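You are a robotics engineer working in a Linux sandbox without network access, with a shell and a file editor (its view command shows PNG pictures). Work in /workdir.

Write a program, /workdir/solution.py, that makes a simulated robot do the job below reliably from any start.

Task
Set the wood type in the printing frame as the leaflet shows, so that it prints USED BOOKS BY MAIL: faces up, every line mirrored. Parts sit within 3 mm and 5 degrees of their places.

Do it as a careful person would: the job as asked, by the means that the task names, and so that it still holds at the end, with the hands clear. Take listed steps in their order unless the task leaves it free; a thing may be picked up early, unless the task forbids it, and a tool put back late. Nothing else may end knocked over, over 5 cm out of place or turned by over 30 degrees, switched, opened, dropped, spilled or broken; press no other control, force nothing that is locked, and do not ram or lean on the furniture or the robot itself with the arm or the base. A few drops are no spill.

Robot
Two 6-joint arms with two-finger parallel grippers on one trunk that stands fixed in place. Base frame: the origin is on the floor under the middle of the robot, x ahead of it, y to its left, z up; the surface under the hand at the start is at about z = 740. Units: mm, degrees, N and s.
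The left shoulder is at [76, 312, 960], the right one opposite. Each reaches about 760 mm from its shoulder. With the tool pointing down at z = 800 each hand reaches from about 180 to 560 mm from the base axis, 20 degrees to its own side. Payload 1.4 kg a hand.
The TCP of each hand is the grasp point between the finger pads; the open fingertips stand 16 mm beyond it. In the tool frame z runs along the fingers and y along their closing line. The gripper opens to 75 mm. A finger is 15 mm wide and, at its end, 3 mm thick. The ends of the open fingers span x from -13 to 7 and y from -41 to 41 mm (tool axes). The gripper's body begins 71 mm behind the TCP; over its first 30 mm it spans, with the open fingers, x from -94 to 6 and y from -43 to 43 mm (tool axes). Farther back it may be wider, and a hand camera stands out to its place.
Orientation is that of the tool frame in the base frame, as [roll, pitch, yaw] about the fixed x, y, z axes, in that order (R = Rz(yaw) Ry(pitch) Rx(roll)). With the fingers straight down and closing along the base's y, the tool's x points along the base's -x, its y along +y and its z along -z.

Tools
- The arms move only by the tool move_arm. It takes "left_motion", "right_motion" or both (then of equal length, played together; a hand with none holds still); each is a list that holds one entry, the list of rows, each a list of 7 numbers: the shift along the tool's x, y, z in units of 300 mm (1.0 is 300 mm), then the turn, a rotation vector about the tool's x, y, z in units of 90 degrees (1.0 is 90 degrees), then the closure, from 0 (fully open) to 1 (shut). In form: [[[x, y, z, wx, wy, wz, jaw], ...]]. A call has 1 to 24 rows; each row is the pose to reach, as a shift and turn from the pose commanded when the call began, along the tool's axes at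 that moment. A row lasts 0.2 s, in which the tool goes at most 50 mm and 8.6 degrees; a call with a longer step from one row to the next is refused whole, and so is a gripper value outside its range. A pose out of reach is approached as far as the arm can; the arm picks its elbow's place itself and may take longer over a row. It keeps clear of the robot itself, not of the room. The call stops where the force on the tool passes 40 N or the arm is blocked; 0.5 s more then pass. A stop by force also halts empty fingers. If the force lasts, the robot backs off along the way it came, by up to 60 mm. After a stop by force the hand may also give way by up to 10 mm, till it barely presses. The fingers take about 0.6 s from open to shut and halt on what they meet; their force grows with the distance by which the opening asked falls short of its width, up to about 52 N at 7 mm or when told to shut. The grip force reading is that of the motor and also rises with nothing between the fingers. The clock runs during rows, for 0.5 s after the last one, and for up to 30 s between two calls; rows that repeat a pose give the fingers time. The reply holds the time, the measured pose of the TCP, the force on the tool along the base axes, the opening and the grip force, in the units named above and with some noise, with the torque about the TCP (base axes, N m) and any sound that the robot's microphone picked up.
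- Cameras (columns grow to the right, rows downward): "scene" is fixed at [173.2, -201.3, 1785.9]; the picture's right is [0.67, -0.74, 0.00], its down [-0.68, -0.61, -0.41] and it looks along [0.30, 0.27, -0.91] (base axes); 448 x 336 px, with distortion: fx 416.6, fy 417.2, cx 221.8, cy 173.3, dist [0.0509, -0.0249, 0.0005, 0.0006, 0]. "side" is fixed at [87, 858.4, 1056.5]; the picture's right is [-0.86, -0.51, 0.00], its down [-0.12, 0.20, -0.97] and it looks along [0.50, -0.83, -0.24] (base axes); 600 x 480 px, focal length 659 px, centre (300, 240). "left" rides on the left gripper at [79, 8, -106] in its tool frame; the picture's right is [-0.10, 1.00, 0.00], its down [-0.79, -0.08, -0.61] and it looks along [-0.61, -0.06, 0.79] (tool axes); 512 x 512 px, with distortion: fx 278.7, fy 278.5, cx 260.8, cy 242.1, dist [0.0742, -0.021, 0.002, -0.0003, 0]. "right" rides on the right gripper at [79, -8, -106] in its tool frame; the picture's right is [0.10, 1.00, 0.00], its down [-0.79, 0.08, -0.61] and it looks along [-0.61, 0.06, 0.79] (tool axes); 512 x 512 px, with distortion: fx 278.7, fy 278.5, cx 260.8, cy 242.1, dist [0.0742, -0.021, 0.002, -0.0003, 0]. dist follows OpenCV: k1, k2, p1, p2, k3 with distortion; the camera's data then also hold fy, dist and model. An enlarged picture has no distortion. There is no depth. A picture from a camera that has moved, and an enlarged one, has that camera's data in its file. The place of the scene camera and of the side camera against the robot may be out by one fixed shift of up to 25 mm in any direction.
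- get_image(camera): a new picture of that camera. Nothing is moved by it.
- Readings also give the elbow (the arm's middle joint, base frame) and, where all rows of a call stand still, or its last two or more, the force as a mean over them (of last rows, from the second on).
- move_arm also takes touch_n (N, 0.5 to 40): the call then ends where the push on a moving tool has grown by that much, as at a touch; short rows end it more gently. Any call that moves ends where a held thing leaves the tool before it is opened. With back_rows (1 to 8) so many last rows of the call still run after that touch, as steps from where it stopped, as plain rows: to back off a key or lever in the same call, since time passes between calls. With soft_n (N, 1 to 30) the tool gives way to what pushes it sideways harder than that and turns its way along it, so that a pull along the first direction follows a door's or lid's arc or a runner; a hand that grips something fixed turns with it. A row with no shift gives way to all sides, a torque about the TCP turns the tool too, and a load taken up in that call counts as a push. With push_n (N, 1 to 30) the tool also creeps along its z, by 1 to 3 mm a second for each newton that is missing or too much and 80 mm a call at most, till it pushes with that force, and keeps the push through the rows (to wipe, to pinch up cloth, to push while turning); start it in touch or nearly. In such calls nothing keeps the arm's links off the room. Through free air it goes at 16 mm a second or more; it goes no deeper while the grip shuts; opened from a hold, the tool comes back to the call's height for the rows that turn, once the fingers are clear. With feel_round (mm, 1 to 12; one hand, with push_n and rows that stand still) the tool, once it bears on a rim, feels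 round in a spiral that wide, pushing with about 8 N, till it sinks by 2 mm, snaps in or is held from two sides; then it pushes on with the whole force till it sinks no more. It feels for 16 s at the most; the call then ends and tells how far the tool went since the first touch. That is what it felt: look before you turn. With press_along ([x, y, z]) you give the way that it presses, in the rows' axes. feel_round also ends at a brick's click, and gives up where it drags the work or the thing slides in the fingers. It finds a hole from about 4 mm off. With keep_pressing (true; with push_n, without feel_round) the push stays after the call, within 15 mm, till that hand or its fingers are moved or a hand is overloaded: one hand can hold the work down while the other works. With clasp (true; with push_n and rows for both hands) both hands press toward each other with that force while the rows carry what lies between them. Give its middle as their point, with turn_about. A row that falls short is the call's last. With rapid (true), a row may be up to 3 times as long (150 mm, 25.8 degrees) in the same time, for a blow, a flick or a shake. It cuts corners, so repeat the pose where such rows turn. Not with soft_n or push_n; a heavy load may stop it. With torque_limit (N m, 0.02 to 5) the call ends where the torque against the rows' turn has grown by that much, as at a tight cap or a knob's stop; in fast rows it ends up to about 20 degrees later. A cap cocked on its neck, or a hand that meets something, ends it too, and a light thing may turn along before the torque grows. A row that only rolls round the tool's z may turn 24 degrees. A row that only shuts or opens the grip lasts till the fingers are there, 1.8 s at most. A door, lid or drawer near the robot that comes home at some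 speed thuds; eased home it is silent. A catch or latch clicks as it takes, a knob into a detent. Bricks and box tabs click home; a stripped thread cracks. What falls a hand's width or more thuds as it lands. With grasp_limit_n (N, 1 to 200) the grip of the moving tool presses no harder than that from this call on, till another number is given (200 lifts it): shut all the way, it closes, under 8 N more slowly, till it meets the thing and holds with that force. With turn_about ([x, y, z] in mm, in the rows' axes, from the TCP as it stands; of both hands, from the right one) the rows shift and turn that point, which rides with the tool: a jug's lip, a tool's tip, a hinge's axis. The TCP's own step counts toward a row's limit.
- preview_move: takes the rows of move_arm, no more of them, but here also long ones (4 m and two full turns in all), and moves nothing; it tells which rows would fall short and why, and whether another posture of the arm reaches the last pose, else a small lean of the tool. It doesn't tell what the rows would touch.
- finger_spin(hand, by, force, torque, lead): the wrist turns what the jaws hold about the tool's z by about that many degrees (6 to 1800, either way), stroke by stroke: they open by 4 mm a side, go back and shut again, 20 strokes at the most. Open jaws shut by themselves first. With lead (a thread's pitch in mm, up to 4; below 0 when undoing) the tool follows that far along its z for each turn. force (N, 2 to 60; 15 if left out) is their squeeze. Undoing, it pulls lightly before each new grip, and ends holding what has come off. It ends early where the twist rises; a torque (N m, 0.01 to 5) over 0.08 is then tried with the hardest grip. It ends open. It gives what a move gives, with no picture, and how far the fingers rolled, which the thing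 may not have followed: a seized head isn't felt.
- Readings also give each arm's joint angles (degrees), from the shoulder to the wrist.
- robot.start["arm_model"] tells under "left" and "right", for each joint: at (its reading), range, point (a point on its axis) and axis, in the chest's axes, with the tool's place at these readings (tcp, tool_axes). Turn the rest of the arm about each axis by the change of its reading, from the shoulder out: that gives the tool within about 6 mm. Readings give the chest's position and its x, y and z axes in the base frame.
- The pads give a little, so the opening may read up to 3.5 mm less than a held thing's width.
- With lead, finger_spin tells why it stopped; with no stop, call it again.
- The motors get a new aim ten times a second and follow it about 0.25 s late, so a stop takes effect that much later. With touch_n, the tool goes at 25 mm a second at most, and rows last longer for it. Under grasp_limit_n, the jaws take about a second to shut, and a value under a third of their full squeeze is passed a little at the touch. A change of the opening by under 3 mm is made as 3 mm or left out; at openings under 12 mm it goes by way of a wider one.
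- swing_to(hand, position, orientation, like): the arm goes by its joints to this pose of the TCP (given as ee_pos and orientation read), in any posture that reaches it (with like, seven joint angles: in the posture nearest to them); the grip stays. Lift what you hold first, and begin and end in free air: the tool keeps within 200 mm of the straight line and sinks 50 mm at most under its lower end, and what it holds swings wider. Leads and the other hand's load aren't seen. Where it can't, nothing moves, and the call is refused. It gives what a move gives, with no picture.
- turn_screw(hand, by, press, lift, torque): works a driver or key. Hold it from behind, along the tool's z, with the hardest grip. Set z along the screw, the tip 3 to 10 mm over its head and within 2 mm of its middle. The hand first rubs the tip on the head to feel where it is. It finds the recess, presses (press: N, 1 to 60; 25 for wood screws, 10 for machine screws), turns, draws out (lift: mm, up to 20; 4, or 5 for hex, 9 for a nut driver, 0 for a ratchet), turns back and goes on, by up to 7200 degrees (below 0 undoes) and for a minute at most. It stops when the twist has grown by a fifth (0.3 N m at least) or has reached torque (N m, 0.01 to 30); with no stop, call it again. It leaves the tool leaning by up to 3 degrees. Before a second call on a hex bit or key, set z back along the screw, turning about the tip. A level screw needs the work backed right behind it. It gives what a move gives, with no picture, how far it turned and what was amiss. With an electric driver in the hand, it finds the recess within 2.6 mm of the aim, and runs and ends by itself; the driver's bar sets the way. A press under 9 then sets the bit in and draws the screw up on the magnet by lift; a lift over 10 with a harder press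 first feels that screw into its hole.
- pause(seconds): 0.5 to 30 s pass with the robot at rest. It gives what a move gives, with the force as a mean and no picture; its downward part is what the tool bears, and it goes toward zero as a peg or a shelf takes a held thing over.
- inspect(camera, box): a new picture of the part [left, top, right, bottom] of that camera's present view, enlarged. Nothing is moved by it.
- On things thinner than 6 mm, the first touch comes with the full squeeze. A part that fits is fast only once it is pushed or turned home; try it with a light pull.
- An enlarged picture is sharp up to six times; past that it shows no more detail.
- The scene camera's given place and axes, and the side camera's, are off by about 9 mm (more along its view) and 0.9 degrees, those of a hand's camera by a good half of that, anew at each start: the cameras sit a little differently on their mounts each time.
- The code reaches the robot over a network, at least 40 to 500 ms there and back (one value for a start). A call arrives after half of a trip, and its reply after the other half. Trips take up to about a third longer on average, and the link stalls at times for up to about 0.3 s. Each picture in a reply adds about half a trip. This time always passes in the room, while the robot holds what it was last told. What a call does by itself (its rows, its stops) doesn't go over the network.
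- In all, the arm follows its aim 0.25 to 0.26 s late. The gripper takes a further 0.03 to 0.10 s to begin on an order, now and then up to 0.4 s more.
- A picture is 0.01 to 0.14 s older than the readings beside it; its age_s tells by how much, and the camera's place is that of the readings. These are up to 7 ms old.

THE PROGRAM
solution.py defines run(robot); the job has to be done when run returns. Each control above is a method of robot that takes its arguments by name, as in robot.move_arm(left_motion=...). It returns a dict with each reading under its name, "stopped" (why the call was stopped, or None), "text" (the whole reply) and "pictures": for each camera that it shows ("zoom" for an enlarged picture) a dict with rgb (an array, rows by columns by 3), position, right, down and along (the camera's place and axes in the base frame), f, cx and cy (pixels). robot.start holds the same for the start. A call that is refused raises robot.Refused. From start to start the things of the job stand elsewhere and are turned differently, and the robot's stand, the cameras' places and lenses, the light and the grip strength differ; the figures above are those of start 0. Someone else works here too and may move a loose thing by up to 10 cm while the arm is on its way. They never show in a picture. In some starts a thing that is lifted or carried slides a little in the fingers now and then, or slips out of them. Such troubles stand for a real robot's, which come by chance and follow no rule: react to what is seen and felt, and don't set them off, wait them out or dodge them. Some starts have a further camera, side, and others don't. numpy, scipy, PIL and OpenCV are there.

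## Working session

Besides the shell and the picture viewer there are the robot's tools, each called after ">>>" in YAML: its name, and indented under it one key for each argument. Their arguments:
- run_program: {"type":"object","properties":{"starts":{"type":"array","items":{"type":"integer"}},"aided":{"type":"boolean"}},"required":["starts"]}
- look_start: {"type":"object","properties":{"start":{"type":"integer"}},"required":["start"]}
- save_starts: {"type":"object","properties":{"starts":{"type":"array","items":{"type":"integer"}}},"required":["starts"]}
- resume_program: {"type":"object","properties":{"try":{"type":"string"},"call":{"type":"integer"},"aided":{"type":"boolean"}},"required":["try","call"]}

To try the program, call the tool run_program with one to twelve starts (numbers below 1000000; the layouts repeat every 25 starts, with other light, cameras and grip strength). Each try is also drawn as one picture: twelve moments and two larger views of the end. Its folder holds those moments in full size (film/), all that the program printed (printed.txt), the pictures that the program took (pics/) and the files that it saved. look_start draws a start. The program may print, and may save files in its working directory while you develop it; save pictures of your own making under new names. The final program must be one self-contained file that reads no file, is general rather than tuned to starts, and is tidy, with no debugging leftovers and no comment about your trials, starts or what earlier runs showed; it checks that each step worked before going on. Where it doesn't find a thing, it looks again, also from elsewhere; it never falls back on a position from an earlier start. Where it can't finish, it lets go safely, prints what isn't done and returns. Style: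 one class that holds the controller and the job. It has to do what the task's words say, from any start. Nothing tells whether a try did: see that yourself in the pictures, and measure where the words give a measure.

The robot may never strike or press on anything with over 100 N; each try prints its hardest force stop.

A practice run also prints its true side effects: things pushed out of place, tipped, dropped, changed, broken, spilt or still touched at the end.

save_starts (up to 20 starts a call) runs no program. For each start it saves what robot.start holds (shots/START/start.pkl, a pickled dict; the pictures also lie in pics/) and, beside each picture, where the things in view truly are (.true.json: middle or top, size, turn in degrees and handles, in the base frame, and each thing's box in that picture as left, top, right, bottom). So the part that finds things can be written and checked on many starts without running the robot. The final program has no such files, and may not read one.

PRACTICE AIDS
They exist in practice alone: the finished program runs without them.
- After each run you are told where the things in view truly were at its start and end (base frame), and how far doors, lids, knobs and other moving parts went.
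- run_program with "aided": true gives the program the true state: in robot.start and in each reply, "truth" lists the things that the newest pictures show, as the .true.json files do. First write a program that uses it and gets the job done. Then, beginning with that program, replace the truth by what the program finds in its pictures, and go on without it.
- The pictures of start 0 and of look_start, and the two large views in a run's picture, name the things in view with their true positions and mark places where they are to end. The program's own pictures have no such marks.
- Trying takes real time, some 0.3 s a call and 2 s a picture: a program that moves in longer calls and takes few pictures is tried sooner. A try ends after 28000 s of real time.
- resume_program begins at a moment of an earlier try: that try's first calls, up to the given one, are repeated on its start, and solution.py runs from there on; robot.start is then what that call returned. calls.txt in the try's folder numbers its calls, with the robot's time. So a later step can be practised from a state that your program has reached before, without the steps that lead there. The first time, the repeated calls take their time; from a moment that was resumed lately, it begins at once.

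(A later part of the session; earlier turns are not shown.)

View /workdir/tmp/a.png

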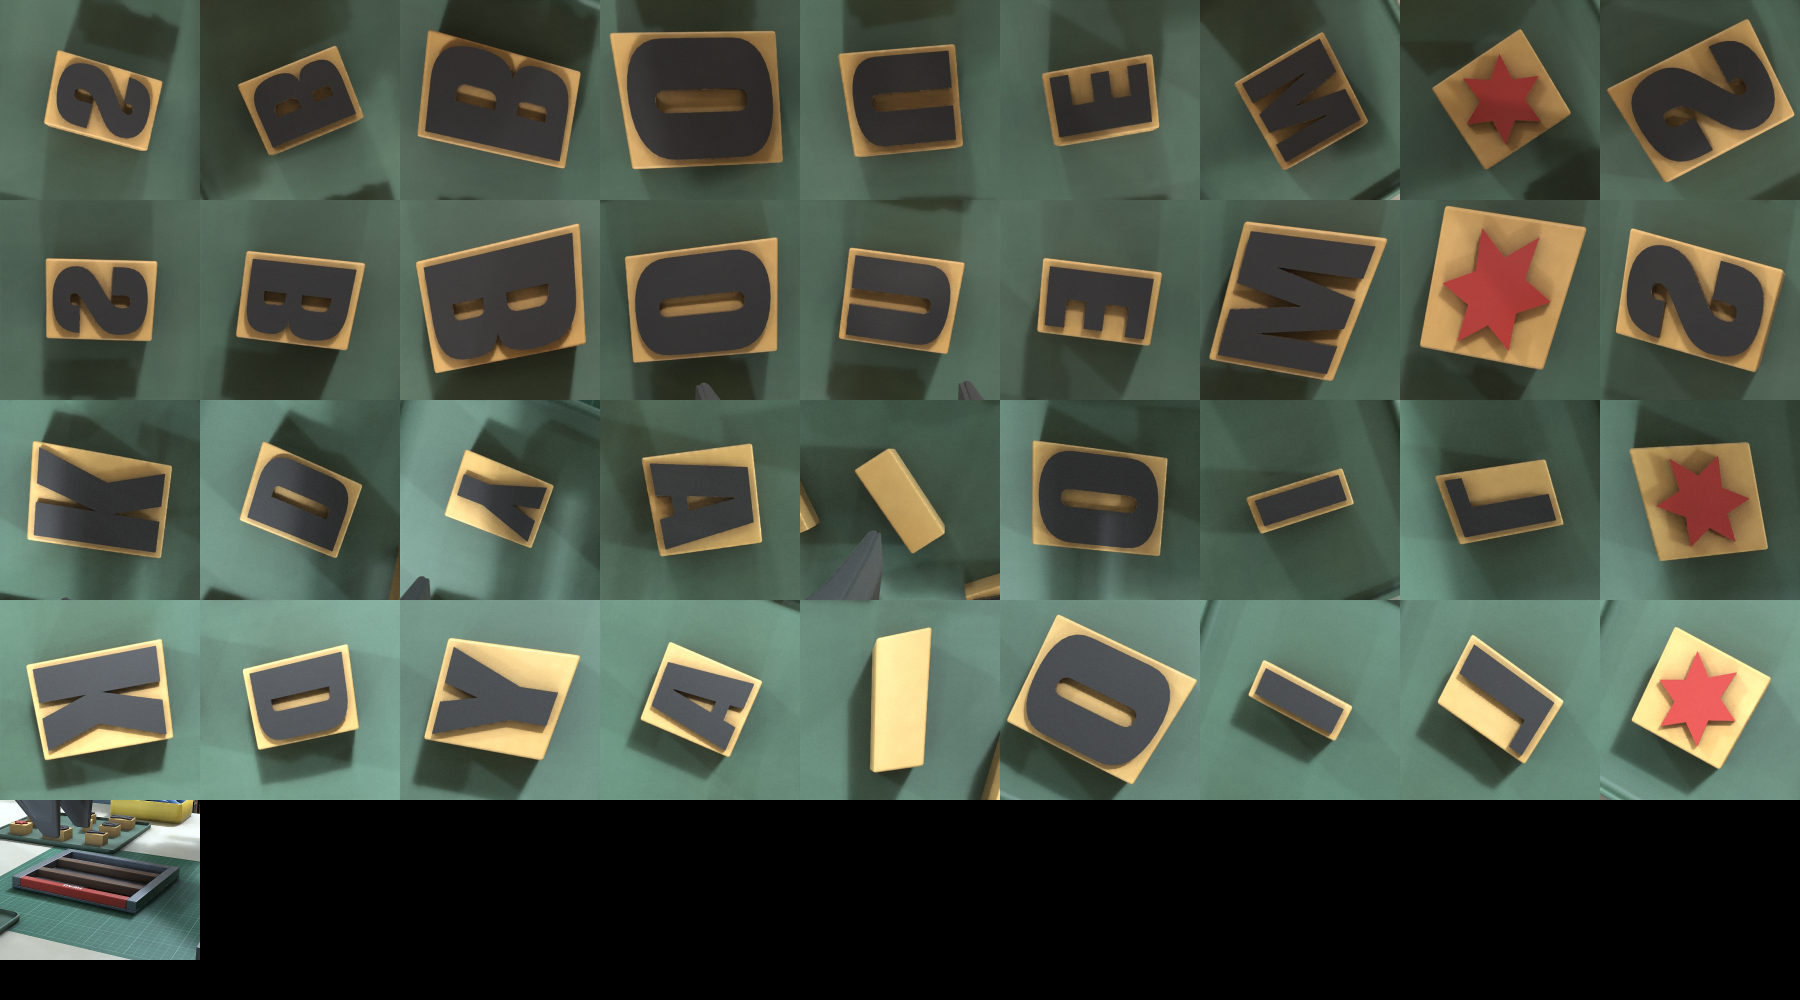

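```bash
cd /workdir; ls; ls dev runs; cat dev/base.py dev/ex.py
```

```text
dev
pics
runs
shots
solution.py
start0
tmp
dev:
base.py
dbg.py
e1.py
e2.py
e3.py
e4.py
ex.py
sheet.py
t_frame.py
t_geom.py
t_kin.py
vis.py

runs:
002_start0
003_start1
004_start0
005_start0
006_start0
007_start0
008_start0
import numpy as np, cv2, pickle
from scipy.spatial.transform import Rotation as Rot

def pose(R=None, p=(0, 0, 0)):
    T = np.eye(4)
    if R is not None:
        T[:3, :3] = R
    T[:3, 3] = p
    return T
def rotv(v):
    return cv2.Rodrigues(np.asarray(v, float).reshape(3))[0]
def vrot(R):
    return Rot.from_matrix(R[:3, :3]).as_rotvec()
def rz(d): return rotv([0, 0, np.radians(d)])
def ry(d): return rotv([0, np.radians(d), 0])
def rx(d): return rotv([np.radians(d), 0, 0])
inv = np.linalg.inv
DOWN = np.diag([-1., 1., -1.])
def tool(p, yaw=0, tilt=0):
    """yaw 0: tool x toward -x; tilt>0 leans the fingers toward -tool x (away from camera)"""
    return pose(rz(yaw) @ DOWN @ ry(-tilt), p)

class Kin:
    def __init__(s, m, chest=(0, 0, 960)):
        k = [0, 1, 3, 4, 5, 6]
        s.at = np.radians(np.array(m['at'])[k]); s.rng = np.radians(np.array(m['range'])[k])
        s.pt = np.array(m['point'])[k] + chest
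        a = np.array(m['axis'])[k]; s.ax = a / np.linalg.norm(a, axis=1)[:, None]
        s.T0 = pose(Rot.from_matrix(np.array(m['tool_axes']).T).as_matrix(), np.array(m['tcp']) + chest)
    def fk(s, q, jac=False):
        T = np.eye(4); A = []; P = []
        for i in range(6):
            A.append(T[:3, :3] @ s.ax[i]); P.append(T[:3, :3] @ s.pt[i] + T[:3, 3])
            R = rotv(s.ax[i] * (q[i] - s.at[i]))
            T = T @ pose(R, s.pt[i] - R @ s.pt[i])
        T = T @ s.T0
        if not jac: return T
        A = np.array(A); P = np.array(P)
        return T, np.vstack([np.cross(A, T[:3, 3] - P).T, A.T]), A, P
    def ik(s, G, q0=None):
        q = s.at.copy() if q0 is None else np.array(q0)
        for it in range(60):
            T, J, _, _ = s.fk(q, True)
            e = np.r_[G[:3, 3] - T[:3, 3], 200 * vrot(G[:3, :3] @ T[:3, :3].T)]
            if np.linalg.norm(e) < 0.05: return q
            J = J * np.array([1, 1, 1, 200, 200, 200])[:, None]
            d = np.linalg.solve(J.T @ J + 25 * np.eye(6), J.T @ e)
            d *= min(1, 0.4 / np.abs(d).max())
            q = q + d
            q[:5] = np.clip(q[:5], s.rng[:5, 0], s.rng[:5, 1])
            q[5] = (q[5] + np.pi) % (2 * np.pi) - np.pi
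        return None
class Ex:
    def __init__(s, robot):
        s.r = robot; s.last = robot.start; s.log = []
        s.kin = {h: Kin(robot.start['arm_model'][h]) for h in ('left', 'right')}
        s.jaw = {'left': 0., 'right': 0.}
        s.truth = robot.start.get('truth')
    def T(s, h):
        return pose(Rot.from_euler('xyz', s.last[h + '_orientation'], degrees=True).as_matrix(), s.last[h + '_ee_pos'])
    def rows(s, h, G, step=30, ang=7, jaw=None, hold=0):
        D = inv(s.T(h)) @ G
        v = np.degrees(vrot(D)); t = D[:3, 3]
        n = int(max(1, np.ceil(np.linalg.norm(t) / step), np.ceil(np.linalg.norm(v) / ang)))
        if jaw is not None: s.jaw[h] = jaw
        rows = [[*(t * k / n / 300), *(v * k / n / 90), s.jaw[h]] for k in range(1, n + 1)]
        return [[float(x) for x in r] for r in rows + rows[-1:] * hold]
    def go(s, h, G, step=30, ang=7, jaw=None, hold=0, **k):
        while True:
            rows = s.rows(h, G, step, ang, jaw, hold)
            s.last = s.r.move_arm(**{h + '_motion': [rows[:24]]}, **k)
            if len(rows) <= 24 or s.last['stopped']: break
        s.rep(h, G)
    def rep(s, h, G):
        T = s.T(h)
        print('go', h, G[:3, 3].round(1), 'err', (T[:3, 3] - G[:3, 3]).round(1), np.degrees(vrot(T @ inv(G))).round(1), 'F', s.last[h + '_wrist_force'], 'w', s.last[h + '_width'], s.last[h + '_gripper_force'], s.last['stopped'], 't', s.last['clock'])
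    def swing(s, h, G):
        try:
            s.last = s.r.swing_to(hand=h, position=[float(x) for x in G[:3, 3]], orientation=[float(x) for x in Rot.from_matrix(G[:3, :3]).as_euler('xyz', degrees=True)])
        except s.r.Refused as e:
            print('swing refused', G[:3, 3], e); return False
        s.rep(h, G); return True
    def grip(s, h, w, **k):
        s.jaw[h] = 1 - w / 75
        s.last = s.r.move_arm(**{h + '_motion': [[[0, 0, 0, 0, 0, 0, s.jaw[h]]]]}, **k)
        print('grip', h, w, s.last[h + '_width'], s.last[h + '_gripper_force'])
    def pic(s, cam, box=None, tag=''):
        r = s.r.get_image(camera=cam) if box is None else s.r.inspect(camera=cam, box=[int(b) for b in box])
        p = dict(r['pictures'][cam if box is None else 'zoom'])
        if 'truth' in r: s.truth = r['truth']
        s.log.append(dict(cam=cam, box=box, tag=tag, pic=p, read={k: v for k, v in s.last.items() if k not in ('pictures', 'text')}, truth=r.get('truth')))
        return p
    def save(s):
        pickle.dump(dict(start=s.r.start, log=s.log), open('log.pkl', 'wb'))
def camproj(p, X):
    d = np.asarray(X, float) - p['position']
    return np.array([p['cx'] + p['f'] * (d @ p['right']) / (d @ p['along']), p['cy'] + p['f'] * (d @ p['down']) / (d @ p['along'])])
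```

```bash
cd /workdir; cat dev/vis.py dev/t_frame.py dev/dbg.py dev/sheet.py
```

```text
from types import SimpleNamespace as NS
GROUND, STEEL, BROWN, RED, WOOD, INK, FINGER = range(7)
CHROMA = np.array([[-.3, -.15], [-.02, .05], [.26, -.2], [.95, -.12], [.23, -.5], [0, 0], [-.03, 0]])

def apply(T, X):
    return np.asarray(X, float) @ T[:3, :3].T + T[:3, 3]

def make_view(pic, T=None):
    if T is None:
        T = pose(Rot.from_matrix(np.array([pic['right'], pic['down'], pic['along']]).T).as_matrix(), pic['position'])
    rgb = np.asarray(pic['rgb'], np.float32)
    return NS(rgb=rgb, T=T, f=float(pic['f']), c=np.array([pic['cx'], pic['cy']], float) + HALF,
              free=np.ones(rgb.shape[:2], np.uint8))
HALF = -0.5
def project(view, X):
    C = apply(inv(view.T), X)
    return C[..., :2] / np.maximum(C[..., 2:], 1e-3) * view.f + view.c

def rays(view, uv):
    d = np.concatenate([(uv - view.c) / view.f, np.ones(uv.shape[:-1] + (1,))], -1) @ view.T[:3, :3].T
    return d / np.linalg.norm(d, axis=-1, keepdims=True)

def sample(img, uv):
    uv = uv.astype(np.float32)
    return cv2.remap(img, uv[..., 0], uv[..., 1], cv2.INTER_LINEAR, borderMode=cv2.BORDER_CONSTANT)

def chroma(rgb):
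    return np.log((rgb[..., ::2] + 4) / (rgb[..., 1:2] + 4))

def rectify(view, centre, half, res):
    n = int(half / res)
    g = np.arange(-n, n + 1) * res
    X = np.stack([*np.meshgrid(g, g), np.zeros((len(g), len(g)))], -1) + centre
    uv = project(view, X)
    px = view.f * res / np.linalg.norm(centre - view.T[:3, 3])
    img = cv2.GaussianBlur(view.rgb, (0, 0), px / 2.5) if px > 1.3 else view.rgb
    return sample(img, uv), sample(view.free.astype(np.float32), uv) > .99

def line_points(a, b, step, margin):
    length = np.linalg.norm(b - a)
    n = int(round((length - 2 * margin) / step))
    if n < 1:
        n, margin = 1, 0
    s = margin + (np.arange(n) + .5) / n * (length - 2 * margin)
    return np.hstack([a + np.outer(s / length, b - a), np.tile((b - a) / length, (n, 1))])

def make_shape(boxes, step, bevel=0.0, glyph=None, ink=INK):
    lo, hi = (np.array([b[k] for b in boxes], float) for k in (0, 1))
    pts = []
    for l, h in zip(lo, hi):
        for ax in range(3):
            for i in range(4):
                a = np.where([(i >> ((k - ax - 1) % 3)) & 1 for k in range(3)], h - bevel, l + bevel)
                b = a.copy()
                a[ax], b[ax] = l[ax], h[ax]
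                pts.append(line_points(a, b, min(step, (h[ax] - l[ax]) / 5), 1.2))
    shape = NS(lo=lo, hi=hi, stuff=np.array([b[2] for b in boxes]), face=None, ink=ink)
    if glyph:
        shape.face = np.zeros((501, 501), np.uint8)
        cv2.fillPoly(shape.face, [np.round((g * 10 + 250) * 16).astype(np.int32) for g in glyph], 1, shift=4)
        for g in glyph:
            for a, b in zip(g, np.roll(g, -1, 0)):
                for z in (BODY_H, TYPE_H):
                    pts.append(line_points(np.r_[a, z], np.r_[b, z], step, .3))
    pts = np.vstack(pts)
    shape.points, shape.tangents = pts[:, :3], pts[:, 3:]
    return shape
BODY_H, TYPE_H = 20., 23.

def cast(bodies, eye, D):
    """Distance, material and face of the first surface that each ray meets."""
    best = np.full(len(D), np.inf)
    stuff = np.zeros(len(D), int)
    face = np.zeros(len(D), int)
    for k, body in enumerate(bodies):
        s, R = body.shape, body.T[:3, :3]
        o, d = (eye - body.T[:3, 3]) @ R, D @ R
        d = np.where(np.abs(d) < 1e-9, 1e-9, d)
        a, b = (s.lo - o) / d[:, None], (s.hi - o) / d[:, None]
        near = np.minimum(a, b)
        t = near.max(2)
        t[(t > np.maximum(a, b).min(2)) | (t < 0)] = np.inf
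        rows, j = np.arange(len(D)), t.argmin(1)
        hit = t[rows, j] < best
        best[hit], stuff[hit] = t[rows, j][hit], s.stuff[j][hit]
        face[hit] = (near[rows, j].argmax(1) + 3 * j + 30 * k + 1)[hit]
        if s.face is not None:
            z = np.linspace(TYPE_H, BODY_H, 9)
            t = (z - o[2]) / d[:, 2:]
            ij = np.clip(np.round((o[:2] + t[..., None] * d[:, None, :2]) * 10 + 250), 0, 500).astype(int)
            t = np.where((s.face[ij[..., 1], ij[..., 0]] > 0) & (t > 0), t, np.inf).min(1)
            hit = t <= np.minimum(best + 1e-6, 1e9)
            best[hit], stuff[hit], face[hit] = t[hit], s.ink, -1
    return best, stuff, face

def visible_edges(view, body, others=(), held=False):
    """The model's edge points that show cleanly, with the materials on their two sides."""
    P, tang = body.shape.points, body.shape.tangents
    X, eye = apply(body.T, P), view.T[:3, 3]
    uv = project(view, X)
    dist = np.linalg.norm(X - eye, axis=1)
    t = project(view, apply(body.T, P + .1 * tang)) - uv
    size = np.linalg.norm(t, axis=1)
    n = t[:, ::-1] * [1, -1] / np.maximum(size, 1e-9)[:, None]
    h, w = view.free.shape
    keep = (uv > 4).all(1) & (uv < [w - 5, h - 5]).all(1) & (size > .025 * view.f / dist)
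    if not held:
        keep &= sample(view.free.astype(np.float32), uv[None])[0] > .99
    i = np.flatnonzero(keep)
    near = .45 * view.f / dist[i]
    far = np.maximum(2.2, near * 1.5)
    off = np.stack([-far, -near, 0 * near, near, far])
    depth, stuff, face = (a.reshape(5, -1) for a in cast([body, *others], eye, rays(view, uv[i] + off[..., None] * n[i]).reshape(-1, 3)))
    ok = (depth[2] > dist[i] - 1.3) & (stuff[0] == stuff[1]) & (stuff[3] == stuff[4]) & (face[1] != face[3])
    ok &= (stuff[1] != stuff[3]) | ((face[0] == face[1]) & (face[3] == face[4]))
    i = i[ok]
    return NS(P=P[i], n=n[i], a=stuff[1][ok], b=stuff[3][ok], i=i)

def find_edges(view, uv, edges, reach):
    """For each point, the offset along its normal to the picture's best matching edge, and a weight."""
    step = max(.5, reach / 12)
    k = int(np.ceil(reach / step)) + 4
    s = np.arange(-k, k + 1) * step
    n = edges.n[:, None]
    line = uv[:, None] + s[:, None] * n
    prof = np.mean([sample(view.rgb, line + j * step * n[..., ::-1] * [1, -1]) for j in (-3, -1.5, 0, 1.5, 3)], 0)
    prof = cv2.blur(prof, (3, 1))
    grad = np.linalg.norm(prof[:, 5:-3] - prof[:, 3:-5], axis=2) / 2
    level = prof[:, 4:-4].mean(2) + 25
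    want = CHROMA[edges.b] - CHROMA[edges.a]
    power = (want ** 2).sum(1)
    seen = chroma(prof[:, 8:]) - chroma(prof[:, :-8])
    match = np.clip((seen * want[:, None]).sum(2) / np.maximum(power, 1e-3)[:, None] * 1.6, 0, 1) ** 2
    plain = power < .12
    match[plain] = 1
    s = s[4:-4]
    score = np.sqrt(grad / level) * match * np.exp(-.5 * (s / reach) ** 2)
    score[:, 1:-1] *= (grad[:, 1:-1] >= grad[:, 2:]) & (grad[:, 1:-1] >= grad[:, :-2])
    j = score[:, 1:-1].argmax(1) + 1
    r = np.arange(len(j))
    l, m, h = grad[r, j - 1], grad[r, j], grad[r, j + 1]
    offset = s[j] + step * np.clip(.5 * (l - h) / np.minimum(l - 2 * m + h, -1e-6), -1, 1)
    weight = np.clip(score[r, j] / .25, 0, 1) ** 2 * np.where(plain, .25 if reach < 4 else .02, 1)
    return offset, weight, plain

def nudge(T, d):
    return T @ pose(rotv(d[3:]), d[:3])

def fit(view, body, sigma, others=(), held=False, reach=4.0, prior=None):
    """Move a body till its edges lie on the picture's. sigma: how far it may be off (mm, degrees), in its own axes."""
    T0 = body.T if prior is None else prior
    stiff = np.diag(1 / (np.array(sigma, float) * [1, 1, 1, *[np.pi / 180] * 3]) ** 2)
    body = NS(shape=body.shape, T=body.T.copy())
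    px = view.f / np.linalg.norm(body.T[:3, 3] - view.T[:3, 3])
    reach = max(2., reach * px)
    out = NS(T=body.T, score=0., count=0, H=stiff)
    for r in [*np.geomspace(reach, 2, 2 + int(2 * np.log2(reach / 2))), 2]:
        e = visible_edges(view, body, others, held)
        if len(e.P) < 12:
            return out
        uv = project(view, apply(body.T, e.P))
        offset, weight, plain = find_edges(view, uv, e, r)
        goal = (uv * e.n).sum(1) + offset
        for scale in (r, r / 2, r / 3, r / 4):
            X = apply(body.T, e.P)
            C = apply(inv(view.T), X)
            res = goal - (project(view, X) * e.n).sum(1)
            g = np.c_[e.n, -(e.n * C[:, :2]).sum(1) / C[:, 2]] * (view.f / C[:, 2:]) @ view.T[:3, :3].T @ body.T[:3, :3]
            J = np.c_[g, np.cross(e.P, g)]
            w = weight / (1 + (res / scale) ** 2) ** 2 / (scale * 2) ** 2
            D = inv(T0) @ body.T
            H = J.T @ (J * w[:, None]) + stiff
            body.T = nudge(body.T, np.linalg.solve(H, J.T @ (w * res) - stiff @ np.r_[D[:3, 3], vrot(D)]))
    good = (np.abs(res) < 1) * np.minimum(1, weight * 2)
    return NS(T=body.T, score=good[~plain].mean() if (~plain).any() else 0., count=good[~plain].sum(), H=H, e=e, res=res, w=w, goal=goal, plain=plain)

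def best_match(image, template, res, angles):
    """Best normalised correlation of a turned template: score, x, y (mm from the middle), angle."""
    best = (-1, 0, 0, 0)
    mid = (template.shape[0] - 1) / 2
    for a in angles:
        t = cv2.warpAffine(template, cv2.getRotationMatrix2D((mid, mid), -a, 1), template.shape[1::-1])
        m = cv2.matchTemplate(image, t, cv2.TM_CCORR)
        _, v, _, at = cv2.minMaxLoc(m)
        if v > best[0]:
            best = (v, *((np.array(at) - (np.array(m.shape[::-1]) - 1) / 2) * res), a)
    return best
import sys,time; sys.path.insert(0,'/workdir/dev')
for f in ('base','vis','dbg'): exec(open(f'/workdir/dev/{f}.py').read())
from sheet import sheet
np.set_printoptions(precision=2,suppress=True,linewidth=200)
D=pickle.load(open('/workdir/runs/007_start0/log.pkl','rb')); L=D['log']
def readT(l):
    h=l['cam']; return pose(Rot.from_euler('xyz', l['read'][h + '_orientation'], degrees=True).as_matrix(), l['read'][h + '_ee_pos'])
def mask_fingers(view,tcp,w,grow=4):
    for sg in (-1,1):
        V=np.array([[x,sg*(w/2+y),z] for x,y,z in [(6+grow,-grow,16+grow),(-8-grow,-grow,16+grow),(6+grow,4+grow,16+grow),(6+grow,28+grow,-60),(6+grow,-grow,-60),(-70,-grow,-60),(-70,28,-60)]])
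        cv2.fillConvexPoly(view.free,cv2.convexHull(project(view,apply(tcp,V)).astype(np.int32)),0)
    V=np.array([[x,y,z] for x in (10,-94) for y in (-50,50) for z in (-66,-85)])
    cv2.fillConvexPoly(view.free,cv2.convexHull(project(view,apply(tcp,V)).astype(np.int32)),0)
names='X Xi Y Yi top floor rt r1a r1b r2a r2b'.split()
g0=np.array([97,83,91,77,19,3,15,39.5,25,-25,-39.5])
def frame_shape(g,bevel=0.15):
    X,Xi,Y,Yi,top,floor,rt,r1a,r1b,r2a,r2b=g
    return make_shape([((-X,-Y,0),(X,Y,floor),STEEL),((-X,-Y,floor),(-Xi,Y,top),STEEL),((Xi,-Y,floor),(X,Y,top),STEEL),((-Xi,-Y,floor),(Xi,-Yi,top),STEEL),((-Xi,Yi,floor),(Xi,Y,top),RED),((-Xi,r1b,floor),(Xi,r1a,rt),BROWN),((-Xi,r2b,floor),(Xi,r2a,rt),BROWN)],5,bevel)
def coarse(view,centre,half,angles):
    res=2.5
    im,ok=rectify(view,np.r_[centre,757],half+140,res)
    F=np.where(ok,np.clip(chroma(im)[...,0],-.3,.6),0).astype(np.float32)
    x,y=np.meshgrid(*[np.arange(-56,57)*res]*2)
    t=np.zeros(x.shape,np.float32); m=(abs(x)<97)&(abs(y)<91)
    t[(abs(x)<83)&(y>77)&(y<91)]=.7; t[(abs(x)<83)&(abs(abs(y)-32)<7)]=.33
    t[m]-=t[m].mean(); t/=(t**2).sum()
    s,x,y,a=best_match(F,t,res,angles)
    return s,pose(rz(a),[centre[0]+x,centre[1]+y,740])
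if __name__=='__main__':
    sh=frame_shape(g0); out=[];R=[]
    for l in L:
        if l['tag']!='frame': continue
        v=make_view(l['pic']); mask_fingers(v,readT(l),75)
        t0=time.time()
        s,T=coarse(v,np.array([394,15.]),50,np.arange(-20,13,4))
        f=fit(v,NS(shape=sh,T=T),[20,20,10,4,4,8],reach=10)
        f=fit(v,NS(shape=sh,T=f.T),[20,20,10,4,4,8],reach=3)
        print(l['cam'],round(s,2),f.T[:3,3],np.degrees(vrot(f.T)),round(f.score,2),int(f.count),round(time.time()-t0,2))
        out.append(overlay(v,[f])); R.append((l,f.T))
    pickle.dump([T for l,T in R],open('/workdir/tmp/fT.pkl','wb'))
    sheet([out[i] for i in (2,19,26,40)],2,'/workdir/tmp/a.png')
def overlay(view, fits, S=2):
    im=cv2.resize(np.clip(view.rgb,0,255).astype(np.uint8),None,fx=S,fy=S,interpolation=cv2.INTER_CUBIC)
    for f in fits:
        if not hasattr(f,'e'): continue
        uv=project(view,apply(f.T,f.e.P))
        for u,r,w,p in zip(uv,f.res,f.w,f.plain):
            c=((0,255,255) if p else (0,255,0)) if abs(r)<1 and w>0.02 else (255,0,255)
            cv2.circle(im,tuple(np.round(((u+.5)*S-.5)*16).astype(int).tolist()),16,c,-1,shift=4)
    return im
import sys,cv2,numpy as np,pickle
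def sheet(ims,cols,out,size=None):
    H=max(i.shape[0] for i in ims); W=max(i.shape[1] for i in ims)
    if size: W,H=size
    rows=(len(ims)+cols-1)//cols
    S=np.zeros((rows*H,cols*W,3),np.uint8)
    for k,i in enumerate(ims):
        if i.ndim==2: i=np.dstack([i]*3)
        if size:
            f=min(W/i.shape[1],H/i.shape[0]); i=cv2.resize(i,None,fx=f,fy=f,interpolation=cv2.INTER_AREA if f<1 else cv2.INTER_LINEAR)[:H,:W]
        S[k//cols*H:k//cols*H+i.shape[0],k%cols*W:k%cols*W+i.shape[1]]=i
    cv2.imwrite(out,S[...,::-1])
if __name__=='__main__':
    L=pickle.load(open(sys.argv[1]+'/log.pkl','rb'))['log']
    idx=eval(sys.argv[2]); cols=int(sys.argv[3])
    sheet([L[i]['pic']['rgb'] for i in idx],cols,'/workdir/tmp/a.png',eval(sys.argv[4]) if len(sys.argv)>4 else None)
```

```bash
cd /workdir; cat dev/t_geom.py dev/t_kin.py dev/e2.py dev/e4.py; cat shots/0/pics/*scene.true.json | head -c 3000
```

```text
exec(open('/workdir/dev/t_frame.py').read().split("if __name__")[0])
Ts=pickle.load(open('/workdir/tmp/fT.pkl','rb'))
LL=[l for l in L if l['tag']=='frame']
V=[]
for l,T in zip(LL,Ts):
    if T[1,3]<-20: continue
    v=make_view(l['pic']); mask_fingers(v,readT(l),75); V.append([v,T,l])
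g=np.array([97,85,91,79,19,3,15,40,26,-26,-40.])
fixed=[0]
for it,r in enumerate([5,4,3,3,2,2,2]):
    sh=frame_shape(g)
    dP=[]
    for k in range(len(g)):
        g2=g.copy(); g2[k]+=1e-4; dP.append((frame_shape(g2).points-sh.points)/1e-4)
    dP=np.stack(dP,-1)
    Hs=np.zeros((len(g),len(g))); bs=np.zeros(len(g)); keep=[]; allres=[]
    for x in V:
        v,T,l=x
        b=NS(shape=sh,T=T); e=visible_edges(v,b)
        X=apply(T,e.P); uv=project(v,X); off,w,plain=find_edges(v,uv,e,r)
        w=np.where(plain,np.minimum(w*(10 if r>=4 else 1),.25),w)
        C=apply(inv(v.T),X)
        gr=np.c_[e.n, -(e.n * C[:, :2]).sum(1) / C[:, 2]] * (v.f / C[:, 2:]) @ v.T[:3, :3].T @ T[:3, :3]
        J=np.c_[gr,np.cross(e.P,gr)]; Jg=np.einsum('ni,nik->nk',gr,dP[e.i])
        w=w/(1+(off/(r/3))**2)**2
        A=J.T@(J*w[:,None]); B=J.T@(Jg*w[:,None]); a=J.T@(w*off)
        Hs+=Jg.T@(Jg*w[:,None])-B.T@np.linalg.solve(A,B); bs+=Jg.T@(w*off)-B.T@np.linalg.solve(A,a)
        keep.append((A,B,a)); allres.append(off[~plain&(w>.1)])
    Hs[0,0]+=1e5; Hs[2,2]+=1e5;Hs[4,4]+=1e5
    dg=np.linalg.solve(Hs+1e-3*np.eye(len(g)),bs); g+=dg
    for x,(A,B,a) in zip(V,keep): x[1]=nudge(x[1],np.linalg.solve(A,a-B@dg))
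    print(dict(zip(names,g.round(2).tolist())),np.concatenate(allres).std())
sh=frame_shape(g); out=[]; R=[]
for v,T,l in V:
    f=fit(v,NS(shape=sh,T=T),[20,20,10,4,4,8],reach=2); out.append(overlay(v,[f])); print(round(f.score,2),end=' ')
    R.append(dict(h=l['cam'],q=l['read'][l['cam']+'_joint angles'],tcp=readT(l),cam=v.T,T=f.T,H=f.H))
pickle.dump(R,open('/workdir/tmp/obs.pkl','wb'))
sheet([out[i] for i in (2,18,26,40)],2,'/workdir/tmp/a.png')
exec(open('/workdir/dev/t_frame.py').read().split("if __name__")[0])
from scipy.optimize import least_squares
obs=pickle.load(open('/workdir/tmp/obs.pkl','rb'))
S=pickle.load(open('/workdir/shots/0/start.pkl','rb'))
for h in ('left','right'):
    K=Kin(S['arm_model'][h]); O=[o for o in obs if o['h']==h]
    for o in O:
        o['q']=np.radians(np.array(o['q'])[[0,1,3,4,5,6]])
        o['M']=inv(o['cam'])@o['T']
        o['X']=inv(o['tcp'])@o['cam']
        T,J,A,P=K.fk(o['q'],True); o['fk']=T
        # gravity torque of a unit mass at the hand and at the forearm
        com=apply(T,[-40,0,-110]); o['g']=np.cross(com-P,[0,0,-1.])[range(6)]; o['g']=(o['g']*A).sum(1)/1000
    print(h,'fk vs read',np.array([(inv(o['fk'])@o['tcp'])[:3,3] for o in O]).std(0),np.array([(inv(o['fk'])@o['tcp'])[:3,3] for o in O]).mean(0))
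    print(' X',np.array([o['X'][:3,3] for o in O]).std(0),np.array([o['X'][:3,3] for o in O]).mean(0))
    for mode in ('cam','off','off+g','off+g+scale'):
        def res(p,show=False):
            r=[]
            F=pose(rz(p[2]),[p[0],p[1],740+p[3]])
            for o in O:
                dq=np.zeros(6)
                if 'off' in mode: dq+=np.radians(p[10:16])
                if '+g' in mode: dq+=np.radians(p[16:22])*o['g']
                if 'scale' in mode: dq+=np.radians(p[22:28])*(o['q']-np.radians([0,50,70,50,90,0]))
                T=K.fk(o['q']+dq)@inv(o['fk'])@o['cam']
                T=nudge(T,np.r_[p[4:7],np.radians(p[7:10])])
                E=inv(F)@T@o['M']
                r.append(np.r_[E[:3,3],np.degrees(vrot(E))])
            r=np.array(r)
            if show: return r
            return np.r_[(r/[.3,.3,.3,.1,.1,.1]).ravel(),(p[:4]-[394,15,-4,0])/[.5,.5,.5,5],p[4:7]/5,p[7:10]/1,p[10:16]/3,p[16:22]/20,p[22:28]/2]
        p=least_squares(res,np.r_[394,15,-4,np.zeros(25)]).x
        r=res(p,True)
        print(mode,'rms',r.std(0),'\n   F',p[:4],'cam',p[4:10],'\n   off',p[10:16],'g',p[16:22],'sc',p[22:28])
    print(np.c_[np.degrees([o['q'] for o in O]),r])
def run(robot):
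    e = Ex(robot); h='left'
    e.grip('left', 45)
    e.swing('left', tool([440, 22, 850], -90))
    e.go('left', tool([440, 22, 790], -90))
    e.go('left', tool([440, 22, 755], -90), step=5, touch_n=5)
    z = e.T(h)[2,3]+1.5
    e.go('left', tool([440, 22, z], -90), step=5)
    e.grip('left', 0, grasp_limit_n=200)
    e.pic('left'); e.pic('side')
    C = e.T(h)
    for k in range(26):
        T = e.T(h)
        G = tool([max(T[0,3]-8,290), 22, z], -90)
        N = pose(rotv(vrot(G@inv(T)))@C[:3,:3], C[:3,3]+G[:3,3]-T[:3,3])
        D = inv(C)@N
        rows=[[*(D[:3,3]*f/300), *(np.degrees(vrot(D))*f/90), 1.] for f in (.5,1)]
        e.last = robot.move_arm(left_motion=[[[float(x) for x in r] for r in rows]])
        C = N
        e.rep(h,G); print('   lead', (C[:3,3]-e.T(h)[:3,3]).round(1), np.degrees(vrot(C@inv(e.T(h)))).round(1), e.last['left_wrist_torque'], e.last['left_joint angles'])
        if e.last['stopped']: break
    e.pic('left'); e.pic('side'); e.pic('scene')
    D = inv(C)@e.T(h)
    rows=[[*(D[:3,3]*f/300), *(np.degrees(vrot(D))*f/90), 1.] for f in np.linspace(0,1,7)[1:]]
    e.last = robot.move_arm(left_motion=[[[float(x) for x in r] for r in rows]])
    e.grip('left', 45)
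    T=e.T(h)
    e.go('left', tool([T[0,3], 22, 850], -90), step=20)
    e.swing('left', tool([260, 450, 950], 0))
    e.pic('scene'); e.pic('side')
    e.save()
def camT(p):
    return pose(np.array([p['right'], p['down'], p['along']]).T, p['position'])
def run(robot):
    e = Ex(robot)
    rng = np.random.default_rng(0)
    CAM = {h: inv(e.T(h)) @ camT(robot.get_image(camera=h)['pictures'][h]) for h in ('left','right')}
    def ok(h,G):
        q = e.kin[h].ik(G)
        return q is not None and abs(q[5])<np.radians(110) and q[2]>np.radians(15) and abs(q[3])<np.radians(85) and G[2,3]>810
    for h,sg in (('left',1),('right',-1)):
        y0 = 320 if h=='left' else -260
        for yaw0 in (-90,90):
          for x in (475,555,635):
            for y in (y0-72,y0,y0+72):
                    best=None
                    for k in range(400):
                        G=tool([0,0,0],yaw0+rng.uniform(-25,25)); G[:3,:3]=ry(-rng.uniform(0,25))@G[:3,:3]@ry(rng.uniform(0,25))
                        C=G@CAM[h]; zen=rng.uniform(0,30); dist=rng.uniform(190,260)
                        cp=np.array([x-dist*np.sin(np.radians(zen)),y,767+dist*np.cos(np.radians(zen))])
                        G[:3,3]=cp-C[:3,3]; c=(inv(G@CAM[h])@[x,y,767,1])[:3]; u=c[:2]/c[2]
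                        if abs(u[0])>.55 or not -.62<u[1]<-.25: continue
                        if best is not None and zen+dist/10>best[0]: continue
                        if ok(h,G): best=(zen+dist/10,G,zen)
                    if best is None: print('no view',x,y); continue
                    G=best[1]; print('zen',x,y,best[2])
                    if not e.swing(h,G): continue
                    p=e.pic(h,[20,0,500,480],f'tray {x} {y}')
                    u=camproj(p,[x,y,760]); 
                    im=p['rgb'].astype(float); m=((im[...,0]-im[...,2])>0.3*im[...,0])&(im[...,0]>im[...,1])&(im[...,0]>50)
                    m=cv2.morphologyEx(m.astype(np.uint8),cv2.MORPH_CLOSE,np.ones((13,13)))
                    nn,lab,st,ce=cv2.connectedComponentsWithStats(m)
                    c=[st[i,:2]+st[i,2:4]/2 for i in range(1,nn) if st[i,4]>200]
                    if c: u=min(c,key=lambda c:np.linalg.norm(c-u))
                    u=(u-[p['cx'],p['cy']])/p['f']; u=u*(1+.0742*(u@u)-.021*(u@u)**2)*278.7+[260.8,242.1]
                    e.pic(h,[u[0]-52,max(0,u[1]-52),u[0]+52,max(0,u[1]-52)+104],f'block {x} {y}')
        e.swing(h, tool([260, sg*450, 950], 0))
    sd=robot.start['pictures']['side'] if 'side' in robot.start['pictures'] else robot.get_image(camera='side')['pictures']['side']
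    u=camproj(sd,[394,15,750]); e.pic('side',[u[0]-110,u[1]-80,u[0]+110,u[1]+80],'side')
    e.save()
{"time_s": 0.0, "things": [{"name": "printing frame", "centre": [530.0, 22.0, 749.0], "size": [194.0, 182.0, 19.0], "yaw": 3.0, "tilt": 0, "foot_top_z": [740.0, 759.0], "box": [200, 147, 301, 242]}, {"name": "star block", "centre": [635.0, 320.0, 756.0], "size": [32.0, 36.0, 23.0], "yaw": -89.0, "tilt": 0, "foot_top_z": [744.0, 767.0], "box": [188, 94, 205, 111]}, {"name": "letter u block", "centre": [555.0, 320.0, 756.0], "size": [28.0, 36.0, 23.0], "yaw": -91.0, "tilt": 0, "foot_top_z": [744.0, 767.0], "box": [169, 112, 185, 129]}, {"name": "letter s block", "centre": [475.0, 248.0, 756.0], "size": [24.0, 36.0, 23.0], "yaw": -90.0, "tilt": 0, "foot_top_z": [744.0, 767.0], "box": [167, 146, 183, 163]}, {"name": "letter e block", "centre": [555.0, 392.0, 756.0], "size": [21.0, 36.0, 23.0], "yaw": -88.0, "tilt": 0, "foot_top_z": [744.0, 767.0], "box": [152, 98, 166, 114]}, {"name": "letter d block", "centre": [475.0, -260.0, 756.0], "size": [27.0, 36.0, 23.0], "yaw": -89.0, "tilt": 0, "foot_top_z": [744.0, 767.0], "box": [316, 271, 336, 292]}, {"name": "star block", "centre": [635.0, -188.0, 756.0], "size": [32.0, 36.0, 23.0], "yaw": -89.0, "tilt": 0, "foot_top_z": [744.0, 767.0], "box": [330, 205, 351, 225]}, {"name": "large letter b block", "centre": [475.0, 392.0, 756.0], "size": [32.0, 48.0, 23.0], "yaw": -87.0, "tilt": 0, "foot_top_z": [744.0, 767.0], "box": [128, 113, 150, 134]}, {"name": "large letter o block", "centre": [555.0, -188.0, 756.0], "size": [35.0, 48.0, 23.0], "yaw": -94.0, "tilt": 0, "foot_top_z": [744.0, 767.0], "box": [309, 226, 334, 250]}, {"name": "large letter o block", "centre": [555.0, 248.0, 756.0], "size": [35.0, 48.0, 23.0], "yaw": -95.0, "tilt":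 0, "foot_top_z": [744.0, 767.0], "box": [185, 124, 206, 146]}, {"name": "large letter k block", "centre": [475.0, -332.0, 756.0], "size": [33.0, 48.0, 23.0], "yaw": -86.0, "tilt": 0, "foot_top_z": [744.0, 767.0], "box": [338, 290, 364, 317]}, {"name": "large letter s block", "centre": [635.0, 392.0, 756.0], "size": [29.0, 48.0, 23.0], "yaw": -89.0, "tilt": 0, "foot_top_z": [744.0, 767.0], "box": [170, 79, 189, 98]}, {"name": "letter b block", "centre": [475.0, 320.0, 756.0], "size": [25.0, 36.0, 23.0], "yaw": -87.0, "tilt": 0, "foot_top_z": [744.0, 767.0], "box": [149, 130, 165, 147]}, {"name": "letter y block", "centre": [475.0, -188.0, 756.0], "size": [26.0, 36.0, 23.0], "yaw": -92.0, "tilt": 0, "foot_top_z": [744.0, 767.0], "box": [292, 251, 311, 271]}, {"name": "blank block", "centre": [528.0, -275.0, 754.0], "size": [15.0, 36.0, 20.0], "yaw": 12.0, "tilt": 0, "foot_top_z": [744.0, 764.0], "box": [335, 262, 353, 277]}, {"name": "letter m block", "centre": [635.0, 248.0, 756.0], "size": [34.0, 36.0, 23.0], "yaw": -93.0, "tilt": 0, "foot_top_z": [744.0, 767.0], "box": [206, 108, 223, 126]}]}
```

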